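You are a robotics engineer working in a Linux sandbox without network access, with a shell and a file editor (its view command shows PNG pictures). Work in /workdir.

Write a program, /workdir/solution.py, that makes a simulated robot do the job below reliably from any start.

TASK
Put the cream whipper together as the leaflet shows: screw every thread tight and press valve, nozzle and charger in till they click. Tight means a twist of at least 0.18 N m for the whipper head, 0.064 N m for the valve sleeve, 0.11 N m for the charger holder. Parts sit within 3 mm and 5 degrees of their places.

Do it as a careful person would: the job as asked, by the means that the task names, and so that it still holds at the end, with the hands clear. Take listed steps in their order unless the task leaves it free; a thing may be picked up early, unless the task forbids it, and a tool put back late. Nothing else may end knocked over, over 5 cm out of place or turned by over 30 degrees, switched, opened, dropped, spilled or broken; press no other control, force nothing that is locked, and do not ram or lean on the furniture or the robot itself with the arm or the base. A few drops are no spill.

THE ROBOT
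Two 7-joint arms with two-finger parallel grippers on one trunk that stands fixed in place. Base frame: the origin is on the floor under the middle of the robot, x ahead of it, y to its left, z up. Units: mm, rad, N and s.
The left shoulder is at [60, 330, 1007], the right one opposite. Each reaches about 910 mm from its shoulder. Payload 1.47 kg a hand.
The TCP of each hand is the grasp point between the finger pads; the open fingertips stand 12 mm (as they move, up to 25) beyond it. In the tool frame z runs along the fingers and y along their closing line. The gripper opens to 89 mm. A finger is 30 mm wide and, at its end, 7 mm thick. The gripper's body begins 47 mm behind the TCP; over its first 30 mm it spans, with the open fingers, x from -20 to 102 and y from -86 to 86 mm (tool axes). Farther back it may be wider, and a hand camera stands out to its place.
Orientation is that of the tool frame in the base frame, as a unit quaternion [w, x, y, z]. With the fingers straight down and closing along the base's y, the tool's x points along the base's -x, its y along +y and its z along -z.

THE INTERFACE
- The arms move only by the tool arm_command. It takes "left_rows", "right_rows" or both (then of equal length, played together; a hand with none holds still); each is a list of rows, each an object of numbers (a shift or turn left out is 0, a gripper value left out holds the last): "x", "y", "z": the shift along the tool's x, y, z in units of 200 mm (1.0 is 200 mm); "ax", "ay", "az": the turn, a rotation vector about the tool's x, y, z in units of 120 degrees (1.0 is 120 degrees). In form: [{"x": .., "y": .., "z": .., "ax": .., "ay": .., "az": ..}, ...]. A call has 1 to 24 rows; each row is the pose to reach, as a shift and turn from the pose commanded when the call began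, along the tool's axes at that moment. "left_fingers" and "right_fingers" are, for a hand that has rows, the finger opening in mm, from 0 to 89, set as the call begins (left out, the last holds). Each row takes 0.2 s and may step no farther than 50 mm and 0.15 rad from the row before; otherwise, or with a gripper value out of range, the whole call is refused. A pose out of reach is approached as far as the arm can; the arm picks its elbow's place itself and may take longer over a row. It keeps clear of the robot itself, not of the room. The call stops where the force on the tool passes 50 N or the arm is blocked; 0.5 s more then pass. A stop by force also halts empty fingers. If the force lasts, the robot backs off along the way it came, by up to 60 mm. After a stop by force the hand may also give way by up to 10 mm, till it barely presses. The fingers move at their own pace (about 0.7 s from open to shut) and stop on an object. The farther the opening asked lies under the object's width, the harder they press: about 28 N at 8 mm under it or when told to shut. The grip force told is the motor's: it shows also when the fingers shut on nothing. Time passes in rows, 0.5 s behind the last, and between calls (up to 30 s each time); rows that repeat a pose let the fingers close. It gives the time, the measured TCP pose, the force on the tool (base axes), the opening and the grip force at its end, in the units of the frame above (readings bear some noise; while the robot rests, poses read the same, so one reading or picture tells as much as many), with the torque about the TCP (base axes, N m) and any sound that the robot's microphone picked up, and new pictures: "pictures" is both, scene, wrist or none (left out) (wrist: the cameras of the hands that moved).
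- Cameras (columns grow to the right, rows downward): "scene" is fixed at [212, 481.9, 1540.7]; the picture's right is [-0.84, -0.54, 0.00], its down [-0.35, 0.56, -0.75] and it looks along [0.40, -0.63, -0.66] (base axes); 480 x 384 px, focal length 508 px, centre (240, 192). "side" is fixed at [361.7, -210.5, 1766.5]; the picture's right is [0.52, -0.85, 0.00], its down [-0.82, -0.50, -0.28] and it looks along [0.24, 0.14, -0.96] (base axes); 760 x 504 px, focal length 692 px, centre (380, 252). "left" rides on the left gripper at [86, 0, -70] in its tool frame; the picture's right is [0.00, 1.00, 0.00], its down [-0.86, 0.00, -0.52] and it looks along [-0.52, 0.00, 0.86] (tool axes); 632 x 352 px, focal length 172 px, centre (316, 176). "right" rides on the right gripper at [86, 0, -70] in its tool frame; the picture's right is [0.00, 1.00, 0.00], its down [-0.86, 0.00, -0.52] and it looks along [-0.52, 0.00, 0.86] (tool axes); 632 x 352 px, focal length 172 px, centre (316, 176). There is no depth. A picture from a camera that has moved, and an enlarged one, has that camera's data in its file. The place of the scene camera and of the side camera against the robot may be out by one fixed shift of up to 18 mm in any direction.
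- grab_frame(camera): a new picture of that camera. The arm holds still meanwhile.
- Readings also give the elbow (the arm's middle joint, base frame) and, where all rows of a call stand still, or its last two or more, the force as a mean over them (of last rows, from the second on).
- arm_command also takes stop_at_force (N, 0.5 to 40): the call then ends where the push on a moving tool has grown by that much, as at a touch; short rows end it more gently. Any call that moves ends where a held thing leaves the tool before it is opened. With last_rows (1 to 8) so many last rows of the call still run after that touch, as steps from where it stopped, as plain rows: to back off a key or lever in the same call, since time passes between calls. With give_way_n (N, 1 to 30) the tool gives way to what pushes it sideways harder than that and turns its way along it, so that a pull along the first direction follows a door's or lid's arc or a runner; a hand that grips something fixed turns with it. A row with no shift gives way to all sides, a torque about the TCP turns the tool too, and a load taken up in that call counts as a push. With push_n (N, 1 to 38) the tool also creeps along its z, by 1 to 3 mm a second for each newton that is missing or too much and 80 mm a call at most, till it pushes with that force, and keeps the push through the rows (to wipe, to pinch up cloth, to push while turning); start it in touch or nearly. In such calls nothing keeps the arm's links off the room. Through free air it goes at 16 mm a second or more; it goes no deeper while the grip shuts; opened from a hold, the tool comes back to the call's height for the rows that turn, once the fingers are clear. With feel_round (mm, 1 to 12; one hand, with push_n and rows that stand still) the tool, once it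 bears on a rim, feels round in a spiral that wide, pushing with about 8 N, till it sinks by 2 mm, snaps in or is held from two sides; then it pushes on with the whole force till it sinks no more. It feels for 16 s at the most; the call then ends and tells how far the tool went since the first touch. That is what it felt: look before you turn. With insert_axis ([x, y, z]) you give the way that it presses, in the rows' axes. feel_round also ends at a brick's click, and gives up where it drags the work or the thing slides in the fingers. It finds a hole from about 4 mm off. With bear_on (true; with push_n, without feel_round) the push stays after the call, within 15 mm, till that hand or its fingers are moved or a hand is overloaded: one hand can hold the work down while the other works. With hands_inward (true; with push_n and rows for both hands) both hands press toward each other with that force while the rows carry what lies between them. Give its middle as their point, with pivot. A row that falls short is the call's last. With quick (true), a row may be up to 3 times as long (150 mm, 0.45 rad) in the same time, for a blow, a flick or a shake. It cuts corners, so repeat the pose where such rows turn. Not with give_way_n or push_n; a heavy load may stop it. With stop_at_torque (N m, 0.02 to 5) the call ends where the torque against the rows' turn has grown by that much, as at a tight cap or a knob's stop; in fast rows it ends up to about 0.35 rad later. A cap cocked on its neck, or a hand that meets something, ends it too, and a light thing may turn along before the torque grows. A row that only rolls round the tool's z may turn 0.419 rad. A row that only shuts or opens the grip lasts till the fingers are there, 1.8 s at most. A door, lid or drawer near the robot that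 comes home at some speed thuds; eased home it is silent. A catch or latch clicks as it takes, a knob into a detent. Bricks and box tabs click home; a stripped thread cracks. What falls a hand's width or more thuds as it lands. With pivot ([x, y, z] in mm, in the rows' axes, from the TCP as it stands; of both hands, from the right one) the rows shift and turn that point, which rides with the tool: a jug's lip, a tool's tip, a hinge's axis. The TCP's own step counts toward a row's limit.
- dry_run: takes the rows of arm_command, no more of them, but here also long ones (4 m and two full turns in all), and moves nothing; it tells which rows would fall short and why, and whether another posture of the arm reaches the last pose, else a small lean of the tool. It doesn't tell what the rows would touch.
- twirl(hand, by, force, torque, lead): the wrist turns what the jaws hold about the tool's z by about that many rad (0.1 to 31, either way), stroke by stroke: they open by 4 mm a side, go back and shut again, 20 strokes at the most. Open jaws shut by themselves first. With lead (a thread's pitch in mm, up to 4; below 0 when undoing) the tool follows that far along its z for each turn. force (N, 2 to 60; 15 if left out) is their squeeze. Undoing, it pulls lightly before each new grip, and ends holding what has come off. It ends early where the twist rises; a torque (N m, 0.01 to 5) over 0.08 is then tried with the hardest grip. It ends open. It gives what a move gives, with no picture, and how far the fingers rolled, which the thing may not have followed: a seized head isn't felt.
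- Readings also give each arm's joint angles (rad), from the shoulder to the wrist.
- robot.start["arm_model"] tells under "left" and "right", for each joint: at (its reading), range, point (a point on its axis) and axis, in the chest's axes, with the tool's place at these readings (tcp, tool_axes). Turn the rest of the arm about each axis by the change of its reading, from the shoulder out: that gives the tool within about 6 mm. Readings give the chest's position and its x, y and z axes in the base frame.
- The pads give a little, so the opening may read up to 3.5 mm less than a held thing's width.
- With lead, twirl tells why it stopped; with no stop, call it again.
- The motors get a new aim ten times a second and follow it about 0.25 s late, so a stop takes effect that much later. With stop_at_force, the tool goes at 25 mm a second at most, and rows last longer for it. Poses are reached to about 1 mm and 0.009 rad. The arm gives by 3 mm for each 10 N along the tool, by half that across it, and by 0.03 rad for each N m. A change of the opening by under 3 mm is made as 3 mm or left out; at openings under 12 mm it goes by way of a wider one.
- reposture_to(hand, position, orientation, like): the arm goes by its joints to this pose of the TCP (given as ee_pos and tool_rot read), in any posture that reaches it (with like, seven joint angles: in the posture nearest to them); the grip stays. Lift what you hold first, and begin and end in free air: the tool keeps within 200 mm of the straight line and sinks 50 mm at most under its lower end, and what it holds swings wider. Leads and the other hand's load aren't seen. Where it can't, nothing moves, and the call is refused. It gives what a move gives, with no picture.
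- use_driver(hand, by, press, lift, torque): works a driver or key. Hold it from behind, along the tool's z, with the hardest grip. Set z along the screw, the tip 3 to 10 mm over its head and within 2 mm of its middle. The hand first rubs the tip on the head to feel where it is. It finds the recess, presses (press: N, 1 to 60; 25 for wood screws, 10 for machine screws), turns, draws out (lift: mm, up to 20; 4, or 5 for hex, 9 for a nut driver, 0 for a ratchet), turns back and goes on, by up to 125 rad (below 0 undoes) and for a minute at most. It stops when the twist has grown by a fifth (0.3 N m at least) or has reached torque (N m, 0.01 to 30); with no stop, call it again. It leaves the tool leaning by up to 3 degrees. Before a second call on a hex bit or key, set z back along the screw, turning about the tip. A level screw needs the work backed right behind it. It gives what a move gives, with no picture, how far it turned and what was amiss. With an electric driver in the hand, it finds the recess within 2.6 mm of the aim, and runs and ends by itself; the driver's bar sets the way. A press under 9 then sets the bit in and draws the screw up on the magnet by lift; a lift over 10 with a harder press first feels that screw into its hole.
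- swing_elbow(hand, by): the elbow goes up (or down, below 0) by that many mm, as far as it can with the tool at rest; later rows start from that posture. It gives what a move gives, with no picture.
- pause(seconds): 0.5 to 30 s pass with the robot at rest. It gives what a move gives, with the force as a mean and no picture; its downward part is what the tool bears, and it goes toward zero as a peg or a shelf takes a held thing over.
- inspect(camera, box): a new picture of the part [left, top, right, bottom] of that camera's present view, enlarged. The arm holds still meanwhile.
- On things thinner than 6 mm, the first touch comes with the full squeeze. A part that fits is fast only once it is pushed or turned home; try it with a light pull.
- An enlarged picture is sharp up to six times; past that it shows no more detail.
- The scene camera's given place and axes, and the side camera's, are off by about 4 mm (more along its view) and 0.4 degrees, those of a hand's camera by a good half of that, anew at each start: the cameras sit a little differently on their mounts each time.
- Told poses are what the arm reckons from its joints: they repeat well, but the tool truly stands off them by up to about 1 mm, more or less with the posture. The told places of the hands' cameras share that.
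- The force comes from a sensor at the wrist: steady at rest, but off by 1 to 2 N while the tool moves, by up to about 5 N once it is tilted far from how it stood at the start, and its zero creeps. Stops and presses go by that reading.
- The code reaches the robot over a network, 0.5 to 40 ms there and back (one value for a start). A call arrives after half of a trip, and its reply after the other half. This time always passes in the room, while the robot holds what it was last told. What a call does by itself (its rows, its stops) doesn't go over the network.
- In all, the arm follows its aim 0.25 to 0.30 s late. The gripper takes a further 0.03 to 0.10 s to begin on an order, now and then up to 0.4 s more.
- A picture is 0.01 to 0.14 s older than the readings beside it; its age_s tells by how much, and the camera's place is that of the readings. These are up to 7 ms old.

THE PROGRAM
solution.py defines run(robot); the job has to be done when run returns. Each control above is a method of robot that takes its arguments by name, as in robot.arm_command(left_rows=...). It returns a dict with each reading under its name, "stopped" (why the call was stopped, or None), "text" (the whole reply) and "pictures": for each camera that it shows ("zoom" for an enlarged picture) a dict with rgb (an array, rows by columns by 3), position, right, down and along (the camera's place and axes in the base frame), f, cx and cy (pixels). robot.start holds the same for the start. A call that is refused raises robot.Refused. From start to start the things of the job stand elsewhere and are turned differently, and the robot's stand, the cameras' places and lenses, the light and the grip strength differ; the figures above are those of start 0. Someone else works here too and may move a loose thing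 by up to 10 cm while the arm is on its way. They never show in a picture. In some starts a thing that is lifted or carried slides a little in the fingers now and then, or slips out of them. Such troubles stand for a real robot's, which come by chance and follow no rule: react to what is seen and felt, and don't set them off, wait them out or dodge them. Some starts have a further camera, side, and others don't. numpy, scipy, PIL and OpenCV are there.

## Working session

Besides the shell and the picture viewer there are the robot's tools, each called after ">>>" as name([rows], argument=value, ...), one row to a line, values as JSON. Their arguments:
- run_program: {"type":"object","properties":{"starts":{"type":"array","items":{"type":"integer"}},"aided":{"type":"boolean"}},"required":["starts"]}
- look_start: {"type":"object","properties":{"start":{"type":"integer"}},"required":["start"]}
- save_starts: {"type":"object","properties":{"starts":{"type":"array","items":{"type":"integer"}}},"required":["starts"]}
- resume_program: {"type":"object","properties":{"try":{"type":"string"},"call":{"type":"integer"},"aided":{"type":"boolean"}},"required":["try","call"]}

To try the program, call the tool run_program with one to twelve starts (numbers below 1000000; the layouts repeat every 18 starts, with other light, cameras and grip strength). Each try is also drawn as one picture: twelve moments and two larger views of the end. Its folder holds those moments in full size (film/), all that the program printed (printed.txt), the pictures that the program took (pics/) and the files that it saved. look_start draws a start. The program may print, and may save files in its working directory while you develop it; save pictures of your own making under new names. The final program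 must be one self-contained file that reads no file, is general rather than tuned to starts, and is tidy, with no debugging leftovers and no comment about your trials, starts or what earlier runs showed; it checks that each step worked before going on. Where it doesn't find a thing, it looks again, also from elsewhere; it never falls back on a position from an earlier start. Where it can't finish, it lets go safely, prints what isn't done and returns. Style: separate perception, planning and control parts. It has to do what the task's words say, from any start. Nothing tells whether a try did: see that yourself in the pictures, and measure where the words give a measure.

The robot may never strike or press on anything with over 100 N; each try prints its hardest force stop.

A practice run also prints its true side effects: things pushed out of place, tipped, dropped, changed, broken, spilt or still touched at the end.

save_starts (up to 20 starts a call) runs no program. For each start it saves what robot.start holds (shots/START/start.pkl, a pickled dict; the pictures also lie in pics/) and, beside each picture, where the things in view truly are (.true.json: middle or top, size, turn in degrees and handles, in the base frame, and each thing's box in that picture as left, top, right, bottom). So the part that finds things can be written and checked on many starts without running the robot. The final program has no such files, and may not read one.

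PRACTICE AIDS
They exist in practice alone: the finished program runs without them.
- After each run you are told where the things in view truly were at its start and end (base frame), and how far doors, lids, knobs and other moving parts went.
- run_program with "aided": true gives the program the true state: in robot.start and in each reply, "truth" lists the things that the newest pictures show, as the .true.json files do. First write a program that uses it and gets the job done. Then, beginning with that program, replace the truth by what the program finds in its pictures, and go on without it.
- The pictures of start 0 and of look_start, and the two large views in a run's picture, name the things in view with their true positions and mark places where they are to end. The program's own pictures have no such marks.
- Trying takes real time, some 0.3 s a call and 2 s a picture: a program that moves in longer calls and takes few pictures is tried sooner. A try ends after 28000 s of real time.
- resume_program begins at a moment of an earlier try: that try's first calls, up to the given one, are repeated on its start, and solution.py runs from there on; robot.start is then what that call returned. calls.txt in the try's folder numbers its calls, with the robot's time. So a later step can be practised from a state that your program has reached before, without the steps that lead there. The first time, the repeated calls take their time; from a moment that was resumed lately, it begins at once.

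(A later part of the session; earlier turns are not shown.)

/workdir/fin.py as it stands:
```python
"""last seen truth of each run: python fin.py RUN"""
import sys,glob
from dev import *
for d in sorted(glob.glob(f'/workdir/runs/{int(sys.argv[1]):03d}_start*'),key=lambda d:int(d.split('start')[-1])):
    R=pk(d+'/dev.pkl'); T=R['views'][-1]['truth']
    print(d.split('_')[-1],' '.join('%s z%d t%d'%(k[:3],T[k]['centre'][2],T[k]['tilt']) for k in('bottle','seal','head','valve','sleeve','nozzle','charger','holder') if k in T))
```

```bash
cd /workdir && cat src/g_arm.py; sed -n 79p runs/071_start446/calls.txt | cut -c1-600; grep -E "^ *79 " runs/071_start446/calls.txt | cut -c1-600; sed -n 1,230p src/j_job.py
```

```text
from f_plan import *
# ---8<---
# ============================================================================ control: one arm

class Setback(Exception):
    """A step went wrong in a way that a fresh look and another try may mend."""


class Arm:
    """Moves one arm to absolute poses and takes pictures with its hand camera."""

    def __init__(self, robot, side, readings):
        self.robot, self.side, self.readings = robot, side, readings
        chest = Pose(readings['chest position'], np.array(readings['chest axes']).T)
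        self.kinematics = Kinematics(readings['arm_model'][side], chest)
        self.mount, self.wood = CAMERA_MOUNT, None
        self.aim, self.load = self.pose, None
        self.sounds, self.missed_goals = [], []

    def reading(self, name):
        return np.array(self.readings[f'{self.side}_{name}'], float)

    @property
    def pose(self):
        return Pose(self.reading('ee_pos'), Rotation.from_quat(np.roll(self.reading('tool_rot'), -1)).as_matrix())

    @property
    def opening(self):
        return float(self.reading('grip_width'))

    @property
    def joints(self):
        return self.reading('joint angles')

    def has_hold(self):
        """Whether the fingers press on something; their force dips for a moment when a load slides."""
        if self.reading('grip_force') <= 1.0:
            self.call('pause', seconds=0.8)
        return self.reading('grip_force') > 1.0 and self.opening > 5.0

    def body(self):
        return arm_body(self.kinematics, self.joints, self.pose, self.opening)

    def call(self, name, **arguments):
        try:
            reply = getattr(self.robot, name)(**arguments)
        except self.robot.Refused as reason:
            raise Setback(f'{name} was refused: {reason}') from None
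        self.readings.update(reply)
        self.sounds += re.findall('[a-z]+', str(reply.get('heard') or ''))
        return reply

    # ------------------------------------------------------------------------ moving

    def follow(self, poses, fingers=None, **options):
        """Play poses as the rows of one call."""
        start, rows = self.aim, []
        for pose in poses:
            step = start.inverse() * pose
            values = np.r_[step.p / 200.0, turn_vector(step.R) / np.radians(120.0)]
            rows.append(dict(zip(('x', 'y', 'z', 'ax', 'ay', 'az'), values.tolist())))
        options[f'{self.side}_rows'] = rows
        if fingers is not None:
            options[f'{self.side}_fingers'] = float(np.clip(fingers, 0.0, 89.0))
        reply = self.call('arm_command', **options)
        self.aim = poses[-1]
        strayed = np.linalg.norm(self.aim.p - self.pose.p) > 1.8 + 0.4 * np.linalg.norm(self.reading('force'))
        if "on the row's line" in str(reply['stopped']):
            way = unit(self.aim.p - start.p)
            self.aim = Pose(start.p + (self.pose.p - start.p) @ way * way, self.aim.R)
        elif reply['stopped'] or 'push_n' in options or strayed:
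            self.aim = self.pose
        elif len(poses) > 2:
            self.aim = self.aim.shifted(0.25 * (self.pose.p - self.aim.p))
        return reply

    def play(self, poses, fingers=None, **options):
        """Play any number of poses, until a stop; a load that has only slid in the fingers is carried on."""
        alarms = 0
        while True:
            batch = poses[:24]
            reply, done = self.follow(batch, fingers, **options), len(batch)
            if 'left the tool' in str(reply['stopped']) and (not self.load or self.has_hold()) and alarms < 5:
                gaps = [np.linalg.norm(pose.p - self.aim.p) + 150.0 * np.linalg.norm(pose.R - self.aim.R) for pose in batch]
                done, alarms = int(np.argmin(gaps)), alarms + 1
            elif reply['stopped'] or done == len(poses):
                return reply
            poses = poses[done:]

    def move(self, goal, step=25.0, fingers=None, **options):
        """Go straight to a pose."""
        start, twist = self.aim, turn_vector(goal.R @ self.aim.R.T)
        count = int(np.ceil(max(np.linalg.norm(goal.p - start.p) / step, np.linalg.norm(twist) / 0.14, 1.0)))
        shares = np.arange(1, count + 1) / count
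        return self.play([Pose(start.p + k * (goal.p - start.p), turn(k * twist) @ start.R) for k in shares],
                         fingers, **options)

    def go(self, goal, step=25.0, fingers=None):
        """Go straight to a pose through free air."""
        self.expect_free(self.move(goal, step, fingers))

    def expect_free(self, reply):
        if reply['stopped']:
            raise Setback(reply['stopped'].split(';')[0])
        if self.load and not self.has_hold():
            raise Setback(f'the {self.load.part.name} has slipped out of the fingers')

    def touch(self, goal, force=4.0, step=2.0):
        """Creep toward a pose until something is felt; gives the distance that is left."""
        reply = self.move(goal, step, stop_at_force=force)
        if reply['stopped'] and 'as much as was asked' not in reply['stopped']:
            self.expect_free(reply)
        return float(np.linalg.norm(goal.p - self.aim.p))

    def reposture(self, goal):
        """Go to a pose by the joints, ending with the elbow up."""
        joints = self.kinematics.inverse(goal)
        if joints is None:
            raise Setback('a pose is out of reach')
        reply = self.call('reposture_to', hand=self.side, position=goal.p.tolist(), like=joints.tolist(),
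                          orientation=np.roll(Rotation.from_matrix(goal.R).as_quat(), 1).tolist())
        self.aim = self.pose if reply['stopped'] else goal
        self.expect_free(reply)

    def grip(self, opening):
        return self.follow([self.aim], opening)

    def spread(self, opening):
        """Set the empty fingers; small changes go by way of a wider opening."""
        if 0.6 < abs(self.opening - opening) < 3.5:
            self.grip(opening + 7.0 if opening < 80.0 else opening - 7.0)
        if abs(self.opening - opening) > 0.6:
            self.grip(opening)

    def twist(self):
        """The torque that resists a clockwise turn about the vertical, as a mean of several readings."""
        return float(np.mean([self.call('pause', seconds=0.5)[f'{self.side}_ft_torque'][2] for _ in range(3)]))

    # ------------------------------------------------------------------------ looking

    def picture(self, box):
        return self.call('inspect', camera=self.side, box=[float(edge) for edge in box])['pictures']['zoom']

    def view(self, picture):
        return View(picture, self.pose.p, self.opening, self.mount, self.wood)

    def look(self, point, field=260.0):
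        """An enlarged picture centred on a point, about field mm wide there."""
        q = (self.pose * self.mount).local(point)
        half = FRAME_SIZE / np.clip(FRAME_SIZE[0] * np.linalg.norm(q) / (FOCAL_LENGTH * field), 1.0, 6.0) / 2
        centre = np.clip(FRAME_SIZE / 2 + FOCAL_LENGTH * q[:2] / max(q[2], 1.0), half, FRAME_SIZE - half)
        return self.view(self.picture(np.r_[centre - half, centre + half]))

    def panorama(self):
        """The upper middle of the camera's view, joined from nine enlarged pictures."""
        size = FRAME_SIZE / 4.4
        corners = [np.array([FRAME_SIZE[0] / 2 + (i - 1.5) * size[0], j * size[1]]) for j in range(3) for i in range(3)]
        whole = self.picture(np.r_[0, 0, FRAME_SIZE])
        return self.view(stitch(whole, [self.picture(np.r_[corner, corner + size]) for corner in corners]))

    def calibrate(self):
        """Learn the camera's colour cast from the table ahead and its place from the open fingers."""
        self.spread(89.0)
        self.mount, self.wood = CAMERA_MOUNT, None
        self.wood = self.view(self.picture(np.r_[0, 0, FRAME_SIZE])).wood
        views = [self.look(self.pose([0.0, side * 44.5, 5.0]), 112.0) for side in (1, -1)]
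        self.mount, share = calibrate_mount(views)
        return share > 0.6
79 101.8 s arm_command
79 101.8 s arm_command
from i_handle import *
# ---8<---
# ============================================================================ control: fitting

# tight is the twist asked for, step the turn between two measurings of it, tips the fingertips' height on the part,
# lift what frees them between strokes.
Thread = namedtuple('Thread', 'pitch tight step tips lift')
THREADS = {HEAD: Thread(3.0, 0.18, 0.035, 8.0, 12.0), SLEEVE: Thread(1.5, 0.064, 0.06, 16.0, 0.0),
           HOLDER: Thread(2.0, 0.11, 0.06, 66.5, 0.0)}
THREAD_TURNS = 3.0
# For the parts that click: the fingertips' height for a pinch from above, and the lean in degrees that calls for one.
Click = namedtuple('Click', 'tips lean')
CLICKS = {VALVE: Click(13.0, 5.0), NOZZLE: Click(3.0, 3.2), CHARGER: Click(40.0, 5.0)}


def put_on(cell):
    """Set the right hand's load on its seat, and press it in if it is one that clicks."""
    arm, part = cell.right, cell.right.load.part
    for _ in range(3):
        cell.travel(arm, lookout(part, plan_fitting(cell)))
        view = arm.look(cell.seat(part).p, 200.0)
        sight_whipper(cell, [view], [(part, arm.pose * arm.load.held)], yaw_slack=0.002)
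        sight_load(cell, arm)
        tool = plan_fitting(cell)
        above = tool.shifted((SEATS[part].entry + 7.0) * UP)
        arm.go(above, 12.0)
        if lower(cell, tool):
            let_go(cell, arm, arm.load.width + 12.0)
            cell.note(part, Pose(cell.seat(part).p + slack_of(part) * UP, cell.poses[part].R))
            return
        arm.go(Pose(np.r_[arm.aim.p[:2], above.p[2] + 9.0], arm.aim.R), 5.0)
    raise Setback(f'the {part.name} did not go onto its seat')


def plan_fitting(cell):
    tool = cell.planner(cell.right).fitting_pose(cell.right.load, cell.poses[BOTTLE])
    if tool is None:
        raise Setback(f'the {cell.right.load.part.name} cannot be fitted as it is held')
    return tool


def slack_of(part):
    """How far above its seat a part rests before it is screwed down."""
    return THREAD_TURNS * THREADS[part].pitch if part in THREADS else 0.0


def lower(cell, tool):
    """Bring the load down by feel, toward the tool's pose for its seat; tells whether it went in."""
    arm, part = cell.right, cell.right.load.part
    entry, heard = SEATS[part].entry, len(arm.sounds)

    def height():
        return arm.pose.p[2] - tool.p[2]

    def push(force, **options):
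        arm.follow([arm.aim], push_n=force, insert_axis=(-UP @ arm.aim.R).tolist(), **options)

    arm.touch(tool.shifted((slack_of(part) - 2.0) * UP), 3.0, 1.5)
    if part is SEAL:
        return height() < entry + 1.5
    if part in THREADS:
        if height() > slack_of(part) + 2.5:
            push(6.0, feel_round=3.0)
            arm.touch(Pose(np.r_[arm.aim.p[:2], tool.p[2] + slack_of(part) - 2.0], arm.aim.R), 3.0, 1.5)
        return height() < slack_of(part) + 4.5
    if not note_snap(cell, part, heard):
        push(13.0, feel_round=3.0)
    return note_snap(cell, part, heard) or -7.0 < height() < entry - 4.0


def note_snap(cell, part, since):
    """Whether a part is fast, which it is once it has been heard to click."""
    if 'snap' in cell.right.sounds[since:]:
        cell.fast.add(part)
    return part in cell.fast


def straddling(cell, direction, tolerance, wish):
    """The right hand's bearing with the fingers to both sides of a direction and the wrist wound back about as wished."""
    radial = azimuth(cell.poses[BOTTLE].p - cell.right.kinematics.shoulder)
    bearings = radial + np.linspace(-2.6, 2.6, 105)
    return min(bearings[np.abs(np.sin(bearings - direction)) <= tolerance], key=lambda b: abs(b - radial - wish))


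def free_opening(part):
    """The opening at which the fingers can go round a part on the whipper."""
    return 89.0 if part is HEAD else 2 * part.radius + 12.0


def hover(cell, part, bearing, opening=None):
    """Bring the right hand, pointing down, over a part that stands on its seat."""
    cell.right.spread(free_opening(part) if opening is None else opening)
    cell.travel(cell.right, Pose(cell.poses[part](part.length * UP) + 52.0 * UP, tool_axes(bearing)))


def press(cell, part):
    """Push a part that stands on its seat home from above, with the fingertips."""
    arm, pose, opening = cell.right, cell.poses[part], 30.0 if part is SEAL else 0.0
    hover(cell, part, straddling(cell, azimuth(pose.z) + np.pi / 2, 0.1 if part is SEAL else 1.0, 0.0), opening)
    home, heard = Pose(cell.seat(part).p + (part.length + finger_tip(opening)) * UP, arm.aim.R), len(arm.sounds)
    arm.touch(Pose(np.r_[arm.aim.p[:2], home.p[2] - 2.0], home.R), 3.0, 2.0)
    inward = (home.p - arm.aim.p) * [1, 1, 0] * (part is SEAL)
    arm.follow([arm.aim.shifted(share * inward) for share in ramp(np.arange(12), 3, 9)],
               push_n=6.0 if part is SEAL else 18.0)
    note_snap(cell, part, heard)
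    arm.go(arm.aim.shifted(30.0 * UP), 10.0)


def rolled(tool, angle, pitch=0.0):
    return tool * Pose([0, 0, pitch * angle / (2 * np.pi)], rot_z(angle))


def roll(cell, angle, step):
    arm = cell.right
    angles = np.linspace(0.0, angle, int(abs(angle) / step) + 2)[1:]
    arm.expect_free(arm.play([rolled(arm.aim, so_far) for so_far in angles]))


@contextlib.contextmanager
def holding(cell, part, tips, bearing, lift, slant=UP):
    """Grip a part on the whipper from above, with the fingertips at some height over its seat; then let go and rise.

    Gives the tool's pose that would hold the part upright.
    """
    arm, width, seat = cell.right, 2 * GRIP_ZONES[part].radius, cell.seat(part).p
    upright = Pose(seat + (tips + finger_tip(width)) * UP, tool_axes(bearing))
    roll(cell, cell.planner(arm).stance(arm.aim, arm.joints)[6] - bearing, 0.4)
    if arm.touch(upright.turned(align(UP, slant), seat), 5.0, 4.0) > 2.0:
        raise Setback(f'the fingers met something on their way round the {part.name}')
    try:
        arm.grip(width - 10.0)
        if abs(arm.opening - width) > 3.5:
            raise Setback(f'the fingers did not close on the {part.name}')
        yield upright
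    finally:
        arm.grip(free_opening(part))
    arm.go(arm.aim.shifted(lift * UP))


def screw(cell, part):
    """Turn a part down its thread from above, stroke by stroke, until it is tight."""
    arm, thread, pose = cell.right, THREADS[part], cell.poses[part]
    slack, turned = np.clip(pose.p[2] - cell.seat(part).p[2], 0.0, slack_of(part)), 0.0

    def wound_back():
        return straddling(cell, azimuth(pose.R[:, 1]) - turned, 0.5 if part is HEAD else 1.0, 2.6)

    hover(cell, part, wound_back())
    zero = arm.twist()
    while turned < 2 * np.pi * (THREAD_TURNS + 1.5):
        height = max(slack - thread.pitch * turned / (2 * np.pi), 0.75 * thread.pitch)
        with holding(cell, part, height + thread.tips, wound_back(), thread.lift):
            start = arm.joints[6]
            seated = run_down(arm, thread)
            tight = seated and part is not HOLDER and tighten(arm, thread, zero)
            turned += max(arm.joints[6] - start, 0.3)
        if seated and part is HOLDER:
            # The nozzle leaves room for a deep grip only while the fingers stand to both sides of it.
            with holding(cell, part, 52.0, straddling(cell, azimuth(cell.seat(part).R[:, 0]) + 0.3, 0.05, 0.5), 17.0):
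                tight = tighten(arm, thread, zero)
        cell.note(part, Pose(pose.p - min(slack, thread.pitch * turned / (2 * np.pi)) * UP, rot_z(-turned) @ pose.R))
        if tight:
            cell.fast.add(part)
            arm.go(arm.aim.shifted(35.0 * UP))
            return
    raise Setback(f'the {part.name} did not come tight')


def run_down(arm, thread):
    """Turn as far as the wrist goes; tells whether the twist rose on the way."""
    angles = np.arange(0.2, min(2.1 - arm.joints[6], 4.85), 0.2)
    reply = arm.follow([rolled(arm.aim, angle, thread.pitch) for angle in angles],
                       stop_at_torque=float(np.clip(0.8 * thread.tight, 0.08, 0.12)))
    if reply['stopped'] and 'torque' not in reply['stopped']:
        arm.expect_free(reply)
    return bool(reply['stopped'])


def tighten(arm, thread, zero):
    """Turn on in small steps, measuring the twist; tells whether it is well over what is asked."""
    twists = [0.0]
    while len(twists) < 0.7 / thread.step and max(twists) < 1.4 * thread.tight + 0.04:
        arm.follow([rolled(arm.aim, thread.step)])
        twists.append(arm.twist() - zero)
    return max(twists) > 1.15 * thread.tight + 0.02


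def swivel(cell, angle):
    """Turn the whole whipper clockwise by its head, in the loosened left hand."""
    pose = cell.poses[HEAD]
    bearing = straddling(cell, azimuth(pose.R[:, 1]), 0.2, angle / 2)
    hover(cell, HEAD, bearing)
    with holding(cell, HEAD, THREADS[HEAD].tips + 2.0, bearing, 45.0):
        try:
            cell.left.grip(70.0)
            roll(cell, angle, 0.1)
        finally:
            cell.left.grip(45.0)
    cell.note(HEAD, Pose(pose.p, rot_z(-angle) @ pose.R))


def is_hemmed_in(cell, part):
    """Whether a part has a tall neighbour on the other boss."""
    return part is CHARGER or CHARGER in cell.fitted


def square(cell, part):
    """Set a leaning part upright by pinching it from above, and push it home in that grip."""
    arm, pose, heard = cell.right, cell.poses[part], len(cell.right.sounds)
    along = azimuth(cell.seat(part).R[:, 0]) if is_hemmed_in(cell, part) else azimuth(pose.z) + np.pi / 2
    bearing = straddling(cell, along, 0.1, 0.0)
    slant = unit(UP + pose.z @ heading(bearing) * heading(bearing))
    rise = 0.0 if part in cell.fast else np.clip(pose.p[2] - cell.seat(part).p[2], 0.0, SEATS[part].entry)
    hover(cell, part, bearing)
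    with holding(cell, part, rise + CLICKS[part].tips, bearing, 55.0, slant) as upright:
        arm.go(upright, 2.0)
        arm.follow([arm.aim] * 12, push_n=13.0)
    note_snap(cell, part, heard)


# ============================================================================ the job

# A picture that shows too little to fit a model to is met like any other setback.
TROUBLES = (Setback, ValueError, LookupError, cv2.error)


def is_home(cell, part):
    rise = (cell.poses[part](part.middle) - cell.seat(part)(part.middle))[2]
    return rise < 2.0 if part is SEAL else rise < 3.0 and part in cell.fast
```

```bash
cd /workdir && cp solution_v7.py solution.py && python -c "import ast;ast.parse(open('solution.py').read())" && grep -n -E "^(import|from) " solution.py && grep -n -i -E "open\(|pickle|truth|shim" solution.py | grep -v is_open
```

```text
7:import contextlib
8:import functools
9:import heapq
10:import itertools
11:import re
12:from collections import namedtuple
14:import numpy as np
15:import cv2
16:from scipy import ndimage
17:from scipy.spatial.transform import Rotation
```

>>> run_program(starts=[500,501,502,503,504,505,506,507,508,509,510,511])

```text
start 500: the program ran to its end; ended at 1012 s after 613 calls; force stops 0; side effects: none; picture: runs/072_start500/film.png
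truly, at the start (base frame, mm): whipper bottle middle [661.0, -144.0, 847.0], turned -82.0 degrees; red seal middle [741.0, -31.0, 785.0], turned -120.0 degrees; whipper head middle [647.0, 96.0, 810.0], turned -36.0 degrees; blue valve middle [519.0, -7.0, 787.0], turned 119.0 degrees; valve sleeve middle [610.0, -76.0, 791.0], turned 98.0 degrees; star nozzle middle [726.0, 137.0, 799.0], turned 128.0 degrees; cream charger middle [607.0, 298.0, 789.0], turned 111.0 degrees; charger holder middle [524.0, 36.0, 793.0], turned 47.0 degrees
truly, at the end (base frame, mm): whipper bottle middle [628.0, -290.0, 847.0], turned -120.0 degrees; red seal middle [629.0, -289.0, 913.0], turned -132.0 degrees; whipper head middle [637.0, -290.0, 920.0], turned -93.0 degrees; blue valve middle [629.0, -274.0, 941.0], turned -99.0 degrees; valve sleeve middle [629.0, -274.0, 946.0], turned -93.0 degrees; star nozzle middle [629.0, -274.0, 974.0], turned -115.0 degrees; cream charger middle [627.0, -304.0, 964.0], turned -104.0 degrees; charger holder middle [627.0, -304.0, 966.0], turned -81.0 degrees
truly, parts that move: kitchen scale tare button slides from 0 (shut) to 2 (open) mm: -0 at the start, -0 to -0 on the way, -0 at the end; blender speed dial turns from 0 (shut) to 135 (open) degrees: 0 at the start, 0 to 0 on the way, 0 at the end; pulse button slides from 0 (shut) to 3 (open) mm: -0 at the start, -0 to -0 on the way, -0 at the end
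The seal is fitted.
The head is fitted.
The valve is fitted.
The sleeve is fitted.
The nozzle is fitted.
The charger is fitted.
The holder is fitted.
The nozzle is fitted.
The whipper is together.

start 501: the program ran to its end; ended at 995 s after 633 calls; force stops 0; side effects: none; picture: runs/072_start501/film.png
truly, at the start (base frame, mm): whipper bottle middle [658.0, -165.0, 847.0], turned -74.0 degrees; red seal middle [557.0, -202.0, 785.0], turned 78.0 degrees; whipper head middle [514.0, -58.0, 800.0], turned 81.0 degrees; blue valve middle [676.0, -85.0, 787.0], turned 116.0 degrees; valve sleeve middle [721.0, -65.0, 791.0], turned 73.0 degrees; star nozzle middle [480.0, 21.0, 788.0], turned -178.0 degrees; cream charger middle [477.0, 102.0, 789.0], turned 48.0 degrees; charger holder middle [467.0, 197.0, 793.0], turned -86.0 degrees; whipper parts board middle [595.0, 75.0, 794.0], turned -90.0 degrees
truly, at the end (base frame, mm): whipper bottle middle [580.0, -336.0, 847.0], turned -74.0 degrees; red seal middle [579.0, -336.0, 913.0], turned 64.0 degrees; whipper head middle [588.0, -337.0, 920.0], turned -97.0 degrees; blue valve middle [581.0, -320.0, 941.0], turned -82.0 degrees; valve sleeve middle [581.0, -320.0, 946.0], turned -50.0 degrees; star nozzle middle [581.0, -320.0, 974.0], turned -120.0 degrees; cream charger middle [578.0, -350.0, 963.0], turned 2.0 degrees; charger holder middle [578.0, -350.0, 966.0], turned -113.0 degrees
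truly, parts that move: kitchen scale tare button slides from 0 (shut) to 2 (open) mm: -0 at the start, -0 to -0 on the way, -0 at the end; blender speed dial turns from 0 (shut) to 135 (open) degrees: 0 at the start, 0 to 0 on the way, 0 at the end; pulse button slides from 0 (shut) to 3 (open) mm: -0 at the start, -0 to -0 on the way, -0 at the end
Setback: stopped in row 24 (right hand): the held thing left the tool.
The seal is fitted.
The head is fitted.
The valve is fitted.
The sleeve is fitted.
The nozzle is fitted.
The charger is fitted.
Setback: the hand fell short of its goal.
The holder is fitted.
The nozzle is fitted.
The whipper is together.

start 502: the program ran to its end; ended at 1326 s after 815 calls; force stops 0; side effects: none; picture: runs/072_start502/film.png
truly, at the start (base frame, mm): whipper bottle middle [710.0, -231.0, 847.0], turned -81.0 degrees; red seal middle [552.0, 184.0, 785.0], turned -18.0 degrees; whipper head middle [597.0, -152.0, 800.0], turned -4.0 degrees; blue valve middle [582.0, 10.0, 797.0], turned 81.0 degrees; valve sleeve middle [652.0, -39.0, 801.0], turned -2.0 degrees; star nozzle middle [509.0, 20.0, 788.0], turned -177.0 degrees; cream charger middle [614.0, 168.0, 789.0], turned 79.0 degrees; charger holder middle [513.0, -26.0, 793.0], turned 155.0 degrees; whipper parts board middle [662.0, 12.0, 794.0], turned -90.0 degrees
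truly, at the end (base frame, mm): whipper bottle middle [568.0, -288.0, 847.0], turned -82.0 degrees; red seal middle [567.0, -288.0, 913.0], turned -160.0 degrees; whipper head middle [577.0, -289.0, 920.0], turned -98.0 degrees; blue valve middle [570.0, -272.0, 941.0], turned -101.0 degrees; valve sleeve middle [570.0, -272.0, 946.0], turned -98.0 degrees; star nozzle middle [570.0, -272.0, 974.0], turned -74.0 degrees; cream charger middle [566.0, -302.0, 964.0], turned -106.0 degrees; charger holder middle [566.0, -302.0, 966.0], turned -83.0 degrees
truly, parts that move: kitchen scale tare button slides from 0 (shut) to 2 (open) mm: -0 at the start, -0 to -0 on the way, -0 at the end; blender speed dial turns from 0 (shut) to 135 (open) degrees: 0 at the start, 0 to 0 on the way, 0 at the end
Setback: stopped in row 11 (right hand): the held thing left the tool.
Setback: the fingers did not close on the seal.
The seal is fitted.
The head is fitted.
The valve is fitted.
The sleeve is fitted.
The nozzle is fitted.
Setback: stopped in row 24 (right hand): the held thing left the tool.
Setback: the charger is not where it was.
The charger is fitted.
The holder is fitted.
The nozzle is fitted.
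The whipper is together.

start 503: the program ran to its end; ended at 1158 s after 722 calls; force stops 0; side effects: none; picture: runs/072_start503/film.png
truly, at the start (base frame, mm): whipper bottle middle [647.0, -125.0, 847.0], turned -110.0 degrees; red seal middle [504.0, -60.0, 785.0], turned 133.0 degrees; whipper head middle [657.0, 260.0, 800.0], turned 29.0 degrees; blue valve middle [497.0, 254.0, 787.0], turned 69.0 degrees; valve sleeve middle [717.0, 5.0, 791.0], turned -164.0 degrees; star nozzle middle [571.0, -46.0, 788.0], turned 53.0 degrees; cream charger middle [558.0, -120.0, 789.0], turned -145.0 degrees; charger holder middle [502.0, 71.0, 799.0], turned 147.0 degrees; whipper parts board middle [608.0, 107.0, 794.0], turned -86.0 degrees
truly, at the end (base frame, mm): whipper bottle middle [579.0, -335.0, 847.0], turned -119.0 degrees; red seal middle [580.0, -335.0, 913.0], turned 135.0 degrees; whipper head middle [588.0, -335.0, 920.0], turned -93.0 degrees; blue valve middle [580.0, -319.0, 941.0], turned -103.0 degrees; valve sleeve middle [580.0, -319.0, 946.0], turned -139.0 degrees; star nozzle middle [580.0, -319.0, 974.0], turned -74.0 degrees; cream charger middle [578.0, -349.0, 963.0], turned -94.0 degrees; charger holder middle [578.0, -349.0, 966.0], turned -77.0 degrees
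truly, parts that move: kitchen scale tare button slides from 0 (shut) to 2 (open) mm: -0 at the start, -0 to -0 on the way, -0 at the end; blender speed dial turns from 0 (shut) to 135 (open) degrees: 0 at the start, 0 to 0 on the way, 0 at the end
The seal is fitted.
Setback: stopped in row 8 (right hand): the held thing left the tool.
Setback: the head does not show well in the hand.
The head is fitted.
The valve is fitted.
Setback: stopped in row 15 (right hand): the held thing left the tool.
The sleeve is fitted.
Setback: the fingers did not close on the nozzle.
The nozzle is fitted.
The charger is fitted.
The holder is fitted.
The nozzle is fitted.
The whipper is together.

start 504: the program ran to its end; ended at 1341 s after 1663 calls; force stops 0; side effects: whip valve on the floor; picture: runs/072_start504/film.png
truly, at the start (base frame, mm): whipper bottle middle [659.0, -172.0, 847.0], turned -69.0 degrees; red seal middle [489.0, -59.0, 785.0], turned 77.0 degrees; whipper head middle [666.0, -51.0, 802.0], turned -10.0 degrees; blue valve middle [707.0, 148.0, 787.0], turned 72.0 degrees; valve sleeve middle [546.0, -48.0, 791.0], turned -157.0 degrees; star nozzle middle [686.0, 213.0, 788.0], turned 165.0 degrees; cream charger middle [561.0, 47.0, 799.0], turned 178.0 degrees; charger holder middle [647.0, 53.0, 804.0], turned -111.0 degrees; freezer door middle [668.0, 658.0, 1265.0], turned to 0.0 degrees (shut 0.0, open 112.0)
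truly, at the end (base frame, mm): whipper bottle middle [580.0, -334.0, 847.0], turned -108.0 degrees; red seal middle [581.0, -335.0, 913.0], turned 44.0 degrees; whipper head middle [589.0, -335.0, 920.0], turned -95.0 degrees; blue valve middle [97.0, 732.0, 7.0], turned 28.0 degrees; valve sleeve middle [567.0, -74.0, 791.0], turned 88.0 degrees; star nozzle middle [609.0, -121.0, 788.0], turned 90.0 degrees; cream charger middle [561.0, 47.0, 799.0], turned 178.0 degrees; charger holder middle [629.0, -179.0, 793.0], turned 91.0 degrees
truly, parts that move: freezer door turns from 0 (shut) to 112 (open) degrees: 0 at the start, 0 to 0 on the way, 0 at the end; kitchen scale tare button slides from 0 (shut) to 2 (open) mm: -0 at the start, -0 to -0 on the way, -0 at the end; blender speed dial turns from 0 (shut) to 135 (open) degrees: 0 at the start, 0 to 0 on the way, 0 at the end; pulse button slides from 0 (shut) to 3 (open) mm: -0 at the start, -0 to -0 on the way, -0 at the end
Setback: stopped in row 12 (right hand): the held thing left the tool.
Setback: the hand fell short of its goal.
The seal is fitted.
The head is fitted.
Setback: stopped in row 6 (right hand): the held thing left the tool.
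Setback: the valve is not where it was.
Setback: not found: valve.
Setback: not found: valve.
Setback: not found: valve.
Setback: not found: valve.
Setback: not found: valve.
Setback: not found: valve.
Setback: not found: valve.
Setback: not found: valve.
Setback: not found: valve.
Setback: not found: valve.
Setback: not found: valve.
Setback: not found: valve.
Setback: not found: valve.
Setback: not found: valve.
Setback: not found: valve.
Setback: not found: valve.
Setback: not found: valve.
Not fitted: valve, sleeve, nozzle, charger, holder.

start 505: the program ran to its end; ended at 964 s after 592 calls; force stops 0; side effects: none; picture: runs/072_start505/film.png
truly, at the start (base frame, mm): whipper bottle middle [708.0, -292.0, 847.0], turned -96.0 degrees; red seal middle [531.0, -135.0, 785.0], turned -108.0 degrees; whipper head middle [686.0, -177.0, 800.0], turned 105.0 degrees; blue valve middle [600.0, -190.0, 787.0], turned 87.0 degrees; valve sleeve middle [693.0, 129.0, 791.0], turned 126.0 degrees; star nozzle middle [609.0, 109.0, 788.0], turned 143.0 degrees; cream charger middle [542.0, 27.0, 789.0], turned 171.0 degrees; charger holder middle [726.0, 74.0, 803.0], turned 98.0 degrees; whipper parts board middle [648.0, -33.0, 794.0], turned -91.0 degrees
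truly, at the end (base frame, mm): whipper bottle middle [628.0, -291.0, 847.0], turned -92.0 degrees; red seal middle [628.0, -290.0, 913.0], turned 175.0 degrees; whipper head middle [637.0, -292.0, 920.0], turned -93.0 degrees; blue valve middle [629.0, -275.0, 941.0], turned -80.0 degrees; valve sleeve middle [629.0, -275.0, 946.0], turned -95.0 degrees; star nozzle middle [629.0, -276.0, 974.0], turned -114.0 degrees; cream charger middle [627.0, -306.0, 964.0], turned -125.0 degrees; charger holder middle [627.0, -306.0, 966.0], turned -74.0 degrees
truly, parts that move: kitchen scale tare button slides from 0 (shut) to 2 (open) mm: -0 at the start, -0 to -0 on the way, -0 at the end; blender speed dial turns from 0 (shut) to 135 (open) degrees: 0 at the start, 0 to 0 on the way, 0 at the end; pulse button slides from 0 (shut) to 3 (open) mm: -0 at the start, -0 to -0 on the way, -0 at the end
The seal is fitted.
The head is fitted.
The valve is fitted.
The sleeve is fitted.
The nozzle is fitted.
The charger is fitted.
The holder is fitted.
The nozzle is fitted.
The whipper is together.

start 506: the program ran to its end; ended at 909 s after 573 calls; force stops 0; side effects: none; picture: runs/072_start506/film.png
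truly, at the start (base frame, mm): whipper bottle middle [611.0, -212.0, 847.0], turned -86.0 degrees; red seal middle [491.0, -156.0, 785.0], turned 5.0 degrees; whipper head middle [612.0, -6.0, 810.0], turned 124.0 degrees; blue valve middle [466.0, 182.0, 787.0], turned 81.0 degrees; valve sleeve middle [671.0, -85.0, 791.0], turned 152.0 degrees; star nozzle middle [465.0, 89.0, 798.0], turned -19.0 degrees; cream charger middle [553.0, 183.0, 789.0], turned -9.0 degrees; charger holder middle [660.0, 106.0, 793.0], turned -13.0 degrees; whipper parts board middle [545.0, 25.0, 794.0], turned -90.0 degrees; kitchen scale tare button middle [704.0, 65.0, 799.0], slid to -0.0 (shut 0.0, open 2.0)
truly, at the end (base frame, mm): whipper bottle middle [527.0, -366.0, 847.0], turned -86.0 degrees; red seal middle [527.0, -366.0, 913.0], turned 27.0 degrees; whipper head middle [535.0, -367.0, 920.0], turned -95.0 degrees; blue valve middle [528.0, -351.0, 941.0], turned 162.0 degrees; valve sleeve middle [528.0, -351.0, 946.0], turned -95.0 degrees; star nozzle middle [528.0, -351.0, 974.0], turned -122.0 degrees; cream charger middle [525.0, -381.0, 964.0], turned -155.0 degrees; charger holder middle [525.0, -381.0, 966.0], turned 13.0 degrees; freezer door middle [618.0, 608.0, 1265.0], turned to 0.0 degrees (shut 0.0, open 112.0)
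truly, parts that move: kitchen scale tare button slides from 0 (shut) to 2 (open) mm: -0 at the start, -0 to -0 on the way, -0 at the end; freezer door turns from 0 (shut) to 112 (open) degrees: 0 at the start, 0 to 0 on the way, 0 at the end; blender speed dial turns from 0 (shut) to 135 (open) degrees: 0 at the start, 0 to 0 on the way, 0 at the end; pulse button slides from 0 (shut) to 3 (open) mm: -0 at the start, -0 to -0 on the way, -0 at the end
Setback: the valve has moved.
The seal is fitted.
The head is fitted.
The valve is fitted.
The sleeve is fitted.
The nozzle is fitted.
The charger is fitted.
The holder is fitted.
The nozzle is fitted.
The whipper is together.

start 507: the program ran to its end; ended at 1003 s after 603 calls; force stops 0; side effects: none; picture: runs/072_start507/film.png
truly, at the start (base frame, mm): whipper bottle middle [711.0, -235.0, 847.0], turned -111.0 degrees; red seal middle [662.0, -58.0, 795.0], turned 132.0 degrees; whipper head middle [664.0, -138.0, 800.0], turned 89.0 degrees; blue valve middle [511.0, 136.0, 787.0], turned 127.0 degrees; valve sleeve middle [618.0, 161.0, 791.0], turned -20.0 degrees; star nozzle middle [531.0, 67.0, 788.0], turned -8.0 degrees; cream charger middle [671.0, 179.0, 789.0], turned -131.0 degrees; charger holder middle [556.0, -113.0, 794.0], turned -127.0 degrees
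truly, at the end (base frame, mm): whipper bottle middle [628.0, -293.0, 847.0], turned -115.0 degrees; red seal middle [628.0, -293.0, 913.0], turned 143.0 degrees; whipper head middle [636.0, -292.0, 920.0], turned -85.0 degrees; blue valve middle [626.0, -277.0, 941.0], turned -72.0 degrees; valve sleeve middle [626.0, -277.0, 946.0], turned 171.0 degrees; star nozzle middle [626.0, -277.0, 974.0], turned 72.0 degrees; cream charger middle [629.0, -308.0, 964.0], turned -73.0 degrees; charger holder middle [629.0, -307.0, 966.0], turned -164.0 degrees
truly, parts that move: kitchen scale tare button slides from 0 (shut) to 2 (open) mm: -0 at the start, -0 to -0 on the way, -0 at the end; blender speed dial turns from 0 (shut) to 135 (open) degrees: 0 at the start, 0 to 0 on the way, 0 at the end
Setback: the sleeve has moved.
Setback: the holder has slipped out of the fingers.
The seal is fitted.
The head is fitted.
The valve is fitted.
The sleeve is fitted.
The nozzle is fitted.
The charger is fitted.
The holder is fitted.
The nozzle is fitted.
The whipper is together.

start 508: the program ran to its end; ended at 957 s after 578 calls; force stops 0; side effects: none; picture: runs/072_start508/film.png
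truly, at the start (base frame, mm): whipper bottle middle [620.0, -285.0, 847.0], turned -76.0 degrees; red seal middle [636.0, -163.0, 785.0], turned 90.0 degrees; whipper head middle [479.0, -123.0, 807.0], turned -8.0 degrees; blue valve middle [704.0, -163.0, 787.0], turned 74.0 degrees; valve sleeve middle [580.0, 22.0, 801.0], turned -10.0 degrees; star nozzle middle [510.0, 118.0, 788.0], turned 118.0 degrees; cream charger middle [541.0, -10.0, 799.0], turned 0.0 degrees; charger holder middle [487.0, -225.0, 794.0], turned -142.0 degrees; whipper parts board middle [572.0, -16.0, 794.0], turned -91.0 degrees
truly, at the end (base frame, mm): whipper bottle middle [530.0, -369.0, 847.0], turned -121.0 degrees; red seal middle [531.0, -369.0, 913.0], turned 76.0 degrees; whipper head middle [538.0, -370.0, 920.0], turned -100.0 degrees; blue valve middle [533.0, -353.0, 941.0], turned -89.0 degrees; valve sleeve middle [533.0, -353.0, 946.0], turned -88.0 degrees; star nozzle middle [533.0, -353.0, 974.0], turned 16.0 degrees; cream charger middle [527.0, -383.0, 964.0], turned -114.0 degrees; charger holder middle [527.0, -383.0, 966.0], turned -58.0 degrees; freezer door middle [668.0, 558.0, 1265.0], turned to 0.0 degrees (shut 0.0, open 112.0)
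truly, parts that move: freezer door turns from 0 (shut) to 112 (open) degrees: 0 at the start, 0 to 0 on the way, 0 at the end; kitchen scale tare button slides from 0 (shut) to 2 (open) mm: -0 at the start, -0 to -0 on the way, -0 at the end; blender speed dial turns from 0 (shut) to 135 (open) degrees: 0 at the start, 0 to 0 on the way, 0 at the end
Setback: stopped in row 7 (right hand): the held thing left the tool.
The seal is fitted.
Setback: the head cannot be fitted as it is held.
The head is fitted.
The valve is fitted.
The sleeve is fitted.
Setback: the nozzle has moved.
The nozzle is fitted.
The charger is fitted.
The holder is fitted.
The nozzle is fitted.
The whipper is together.

start 509: the program ran to its end; ended at 903 s after 579 calls; force stops 0; side effects: none; picture: runs/072_start509/film.png
truly, at the start (base frame, mm): whipper bottle middle [597.0, -176.0, 847.0], turned -92.0 degrees; red seal middle [518.0, -201.0, 785.0], turned -20.0 degrees; whipper head middle [630.0, 11.0, 810.0], turned -134.0 degrees; blue valve middle [631.0, 234.0, 787.0], turned 110.0 degrees; valve sleeve middle [523.0, -108.0, 791.0], turned -73.0 degrees; star nozzle middle [444.0, 79.0, 788.0], turned -178.0 degrees; cream charger middle [674.0, -72.0, 789.0], turned 147.0 degrees; charger holder middle [570.0, 236.0, 794.0], turned 71.0 degrees; whipper parts board middle [545.0, 75.0, 794.0], turned -90.0 degrees; kitchen scale tare button middle [704.0, 115.0, 799.0], slid to -0.0 (shut 0.0, open 2.0)
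truly, at the end (base frame, mm): whipper bottle middle [530.0, -365.0, 847.0], turned -100.0 degrees; red seal middle [530.0, -365.0, 913.0], turned -64.0 degrees; whipper head middle [538.0, -368.0, 920.0], turned -109.0 degrees; blue valve middle [535.0, -350.0, 941.0], turned -75.0 degrees; valve sleeve middle [535.0, -350.0, 946.0], turned -109.0 degrees; star nozzle middle [535.0, -351.0, 974.0], turned -132.0 degrees; cream charger middle [525.0, -379.0, 963.0], turned -118.0 degrees; charger holder middle [525.0, -379.0, 966.0], turned 118.0 degrees
truly, parts that move: kitchen scale tare button slides from 0 (shut) to 2 (open) mm: -0 at the start, -0 to -0 on the way, -0 at the end; blender speed dial turns from 0 (shut) to 135 (open) degrees: 0 at the start, 0 to 0 on the way, 0 at the end; pulse button slides from 0 (shut) to 3 (open) mm: -0 at the start, -0 to -0 on the way, -0 at the end
The seal is fitted.
The head is fitted.
The valve is fitted.
The sleeve is fitted.
The nozzle is fitted.
The charger is fitted.
The holder is fitted.
The nozzle is fitted.
The whipper is together.

start 510: the program ran to its end; ended at 1104 s after 661 calls; force stops 0; side effects: none; picture: runs/072_start510/film.png
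truly, at the start (base frame, mm): whipper bottle middle [670.0, -124.0, 847.0], turned -111.0 degrees; red seal middle [560.0, -31.0, 785.0], turned 66.0 degrees; whipper head middle [528.0, 120.0, 804.0], turned 134.0 degrees; blue valve middle [750.0, 128.0, 787.0], turned -7.0 degrees; valve sleeve middle [688.0, -23.0, 791.0], turned -22.0 degrees; star nozzle middle [576.0, 259.0, 788.0], turned 96.0 degrees; cream charger middle [700.0, 267.0, 789.0], turned 145.0 degrees; charger holder middle [646.0, 157.0, 803.0], turned -113.0 degrees; freezer door middle [718.0, 708.0, 1265.0], turned to 0.0 degrees (shut 0.0, open 112.0)
truly, at the end (base frame, mm): whipper bottle middle [628.0, -291.0, 847.0], turned -114.0 degrees; red seal middle [628.0, -292.0, 913.0], turned 80.0 degrees; whipper head middle [637.0, -293.0, 920.0], turned -100.0 degrees; blue valve middle [631.0, -276.0, 941.0], turned -180.0 degrees; valve sleeve middle [631.0, -276.0, 946.0], turned -93.0 degrees; star nozzle middle [631.0, -276.0, 974.0], turned -79.0 degrees; cream charger middle [625.0, -306.0, 964.0], turned -45.0 degrees; charger holder middle [625.0, -306.0, 966.0], turned -86.0 degrees
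truly, parts that move: freezer door turns from 0 (shut) to 112 (open) degrees: 0 at the start, 0 to 0 on the way, 0 at the end; kitchen scale tare button slides from 0 (shut) to 2 (open) mm: -0 at the start, -0 to -0 on the way, -0 at the end
The seal is fitted.
The head is fitted.
The valve is fitted.
The sleeve is fitted.
The nozzle is fitted.
The charger is fitted.
The holder is fitted.
The nozzle is fitted.
The whipper is together.

start 511: the program ran to its end; ended at 1242 s after 766 calls; force stops 0; side effects: none; picture: runs/072_start511/film.png
truly, at the start (base frame, mm): whipper bottle middle [625.0, -49.0, 847.0], turned -75.0 degrees; red seal middle [621.0, 66.0, 793.0], turned -4.0 degrees; whipper head middle [509.0, -66.0, 800.0], turned 162.0 degrees; blue valve middle [738.0, 184.0, 787.0], turned -56.0 degrees; valve sleeve middle [461.0, 224.0, 791.0], turned 8.0 degrees; star nozzle middle [491.0, 189.0, 788.0], turned -150.0 degrees; cream charger middle [546.0, 267.0, 799.0], turned -105.0 degrees; charger holder middle [702.0, 275.0, 793.0], turned -15.0 degrees; whipper parts board middle [595.0, 175.0, 794.0], turned -90.0 degrees
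truly, at the end (base frame, mm): whipper bottle middle [579.0, -339.0, 847.0], turned -75.0 degrees; red seal middle [580.0, -339.0, 913.0], turned -10.0 degrees; whipper head middle [588.0, -340.0, 920.0], turned -97.0 degrees; blue valve middle [581.0, -323.0, 941.0], turned 108.0 degrees; valve sleeve middle [581.0, -323.0, 946.0], turned 68.0 degrees; star nozzle middle [581.0, -323.0, 974.0], turned 63.0 degrees; cream charger middle [577.0, -353.0, 964.0], turned -85.0 degrees; charger holder middle [577.0, -353.0, 966.0], turned -53.0 degrees
truly, parts that move: kitchen scale tare button slides from 0 (shut) to 2 (open) mm: -0 at the start, -0 to -0 on the way, -0 at the end; blender speed dial turns from 0 (shut) to 135 (open) degrees: 0 at the start, 0 to 0 on the way, 0 at the end; pulse button slides from 0 (shut) to 3 (open) mm: -0 at the start, -0 to -0 on the way, -0 at the end
Setback: stopped in row 21 (right hand): the held thing left the tool.
Setback: stopped in row 12 (right hand): the held thing left the tool.
The seal is fitted.
The head is fitted.
The valve is fitted.
The sleeve is fitted.
The nozzle is fitted.
The charger is fitted.
The holder is fitted.
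The nozzle is fitted.
The whipper is together.
```

```bash
cd /workdir; python fin.py 72 2>/dev/null | head -14; ls runs/072_start504; grep -n -i -E "stopped|left the" runs/072_start504/calls.txt | head; awk '{print $NF}' runs/072_start504/calls.txt | sed -n 1,460p | cat -n | awk '{printf "%s:%s ", $1, substr($2,1,5)}' | tail -c 2500; echo; ls runs/072_start504/pics | grep png | tr '\n' ' ' | cut -c1-1800
```

```text
calls.txt
film
film.png
pics
printed.txt
solution.py
211:arm_c 212:inspe 213:arm_c 214:inspe 215:arm_c 216:inspe 217:arm_c 218:inspe 219:arm_c 220:inspe 221:arm_c 222:repos 223:arm_c 224:repos 225:arm_c 226:arm_c 227:inspe 228:arm_c 229:arm_c 230:arm_c 231:repos 232:inspe 233:arm_c 234:arm_c 235:inspe 236:arm_c 237:inspe 238:arm_c 239:arm_c 240:inspe 241:arm_c 242:arm_c 243:arm_c 244:arm_c 245:arm_c 246:arm_c 247:inspe 248:inspe 249:arm_c 250:arm_c 251:arm_c 252:arm_c 253:arm_c 254:inspe 255:arm_c 256:inspe 257:arm_c 258:inspe 259:arm_c 260:inspe 261:arm_c 262:arm_c 263:inspe 264:arm_c 265:arm_c 266:arm_c 267:arm_c 268:arm_c 269:inspe 270:inspe 271:arm_c 272:arm_c 273:arm_c 274:arm_c 275:arm_c 276:inspe 277:arm_c 278:inspe 279:arm_c 280:arm_c 281:pause 282:pause 283:pause 284:arm_c 285:arm_c 286:arm_c 287:arm_c 288:arm_c 289:arm_c 290:arm_c 291:arm_c 292:arm_c 293:arm_c 294:arm_c 295:arm_c 296:arm_c 297:arm_c 298:arm_c 299:arm_c 300:arm_c 301:arm_c 302:arm_c 303:arm_c 304:arm_c 305:arm_c 306:arm_c 307:arm_c 308:arm_c 309:arm_c 310:arm_c 311:arm_c 312:arm_c 313:arm_c 314:arm_c 315:arm_c 316:arm_c 317:arm_c 318:arm_c 319:pause 320:pause 321:pause 322:arm_c 323:pause 324:pause 325:pause 326:arm_c 327:pause 328:pause 329:pause 330:arm_c 331:pause 332:pause 333:pause 334:arm_c 335:pause 336:pause 337:pause 338:arm_c 339:pause 340:pause 341:pause 342:arm_c 343:pause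 344:pause 345:pause 346:arm_c 347:pause 348:pause 349:pause 350:arm_c 351:pause 352:pause 353:pause 354:arm_c 355:arm_c 356:arm_c 357:arm_c 358:inspe 359:arm_c 360:inspe 361:arm_c 362:arm_c 363:arm_c 364:arm_c 365:arm_c 366:arm_c 367:arm_c 368:arm_c 369:arm_c 370:arm_c 371:inspe 372:arm_c 373:inspe 374:arm_c 375:inspe 376:arm_c 377:repos 378:inspe 379:arm_c 380:arm_c 381:inspe 382:arm_c 383:arm_c 384:arm_c 385:arm_c 386:arm_c 387:pause 388:pause 389:arm_c 390:inspe 391:arm_c 392:inspe 393:arm_c 394:inspe 395:arm_c 396:inspe 397:arm_c 398:inspe 399:arm_c 400:repos 401:inspe 402:arm_c 403:inspe 404:arm_c 405:repos 406:inspe 407:arm_c 408:repos 409:repos 410:arm_c 411:arm_c 412:arm_c 413:arm_c 414:repos 415:arm_c 416:repos 417:repos 418:inspe 419:inspe 420:inspe 421:inspe 422:inspe 423:inspe 424:inspe 425:inspe 426:inspe 427:inspe 428:arm_c 429:repos 430:repos 431:inspe 432:inspe 433:inspe 434:inspe 435:inspe 436:inspe 437:inspe 438:inspe 439:inspe 440:inspe 441:arm_c 442:swing 443:repos 444:repos 445:inspe 446:inspe 447:inspe 448:inspe 449:inspe 450:inspe 451:inspe 452:inspe 453:inspe 454:inspe 455:arm_c 456:repos 457:inspe 458:inspe 459:inspe 460:inspe 
000_left.png 000_right.png 000_scene.png 000_side.png 004_zoom.png 005_zoom.png 006_zoom.png 008_zoom.png 009_zoom.png 010_zoom.png 011_zoom.png 012_zoom.png 013_zoom.png 014_zoom.png 015_zoom.png 016_zoom.png 017_zoom.png 019_zoom.png 020_zoom.png 021_zoom.png 022_zoom.png 023_zoom.png 024_zoom.png 025_zoom.png 026_zoom.png 027_zoom.png 028_zoom.png 031_zoom.png 033_zoom.png 035_zoom.png 037_zoom.png 040_zoom.png 042_zoom.png 045_zoom.png 047_zoom.png 049_zoom.png 052_zoom.png 054_zoom.png 057_zoom.png 059_zoom.png 061_zoom.png 064_zoom.png 066_zoom.png 070_zoom.png 083_zoom.png 085_zoom.png 089_zoom.png 1000_zoom.png 1001_zoom.png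 1002_zoom.png 1003_zoom.png 1004_zoom.png 1005_zoom.png 1006_zoom.png 1007_zoom.png 1008_zoom.png 1009_zoom.png 1014_zoom.png 1015_zoom.png 1016_zoom.png 1017_zoom.png 1018_zoom.png 1019_zoom.png 1020_zoom.png 1021_zoom.png 1022_zoom.png 1023_zoom.png 1026_zoom.png 1027_zoom.png 1028_zoom.png 1029_zoom.png 1030_zoom.png 1031_zoom.png 1032_zoom.png 1033_zoom.png 1034_zoom.png 1035_zoom.png 1039_zoom.png 1040_zoom.png 1041_zoom.png 1042_zoom.png 1043_zoom.png 1044_zoom.png 1045_zoom.png 1046_zoom.png 1047_zoom.png 1048_zoom.png 1050_zoom.png 1053_zoom.png 1055_zoom.png 1058_zoom.png 1061_zoom.png 1062_zoom.png 1063_zoom.png 1064_zoom.png 1065_zoom.png 1066_zoom.png 1067_zoom.png 1068_zoom.png 1069_zoom.png 1070_zoom.png 1075_zoom.png 1076_zoom.png 1077_zoom.png 1078_zoom.png 1079_zoom.png 107_zoom.png 1080_zoom.png 1081_zoom.png 1082_zoom.png 1083_zoom.png 1084_zoom.png 1089_zoom.png 108_zoom.png 1090_zoom.png 1091_zoom.png 1092_zoom.png 1093_zoom.png 1094_zoom.png 1095_zoom.png 1096_zoom.png 1097_zoom.png 1098_zoom.png 109_zoom.png 1101_zoom.png 1102_zoom.png 1103_zoom.png 1104_zoom.png 1105_zoom.png 1106_zoom.png 1107_zoom.png 1108_zoom.png 
```

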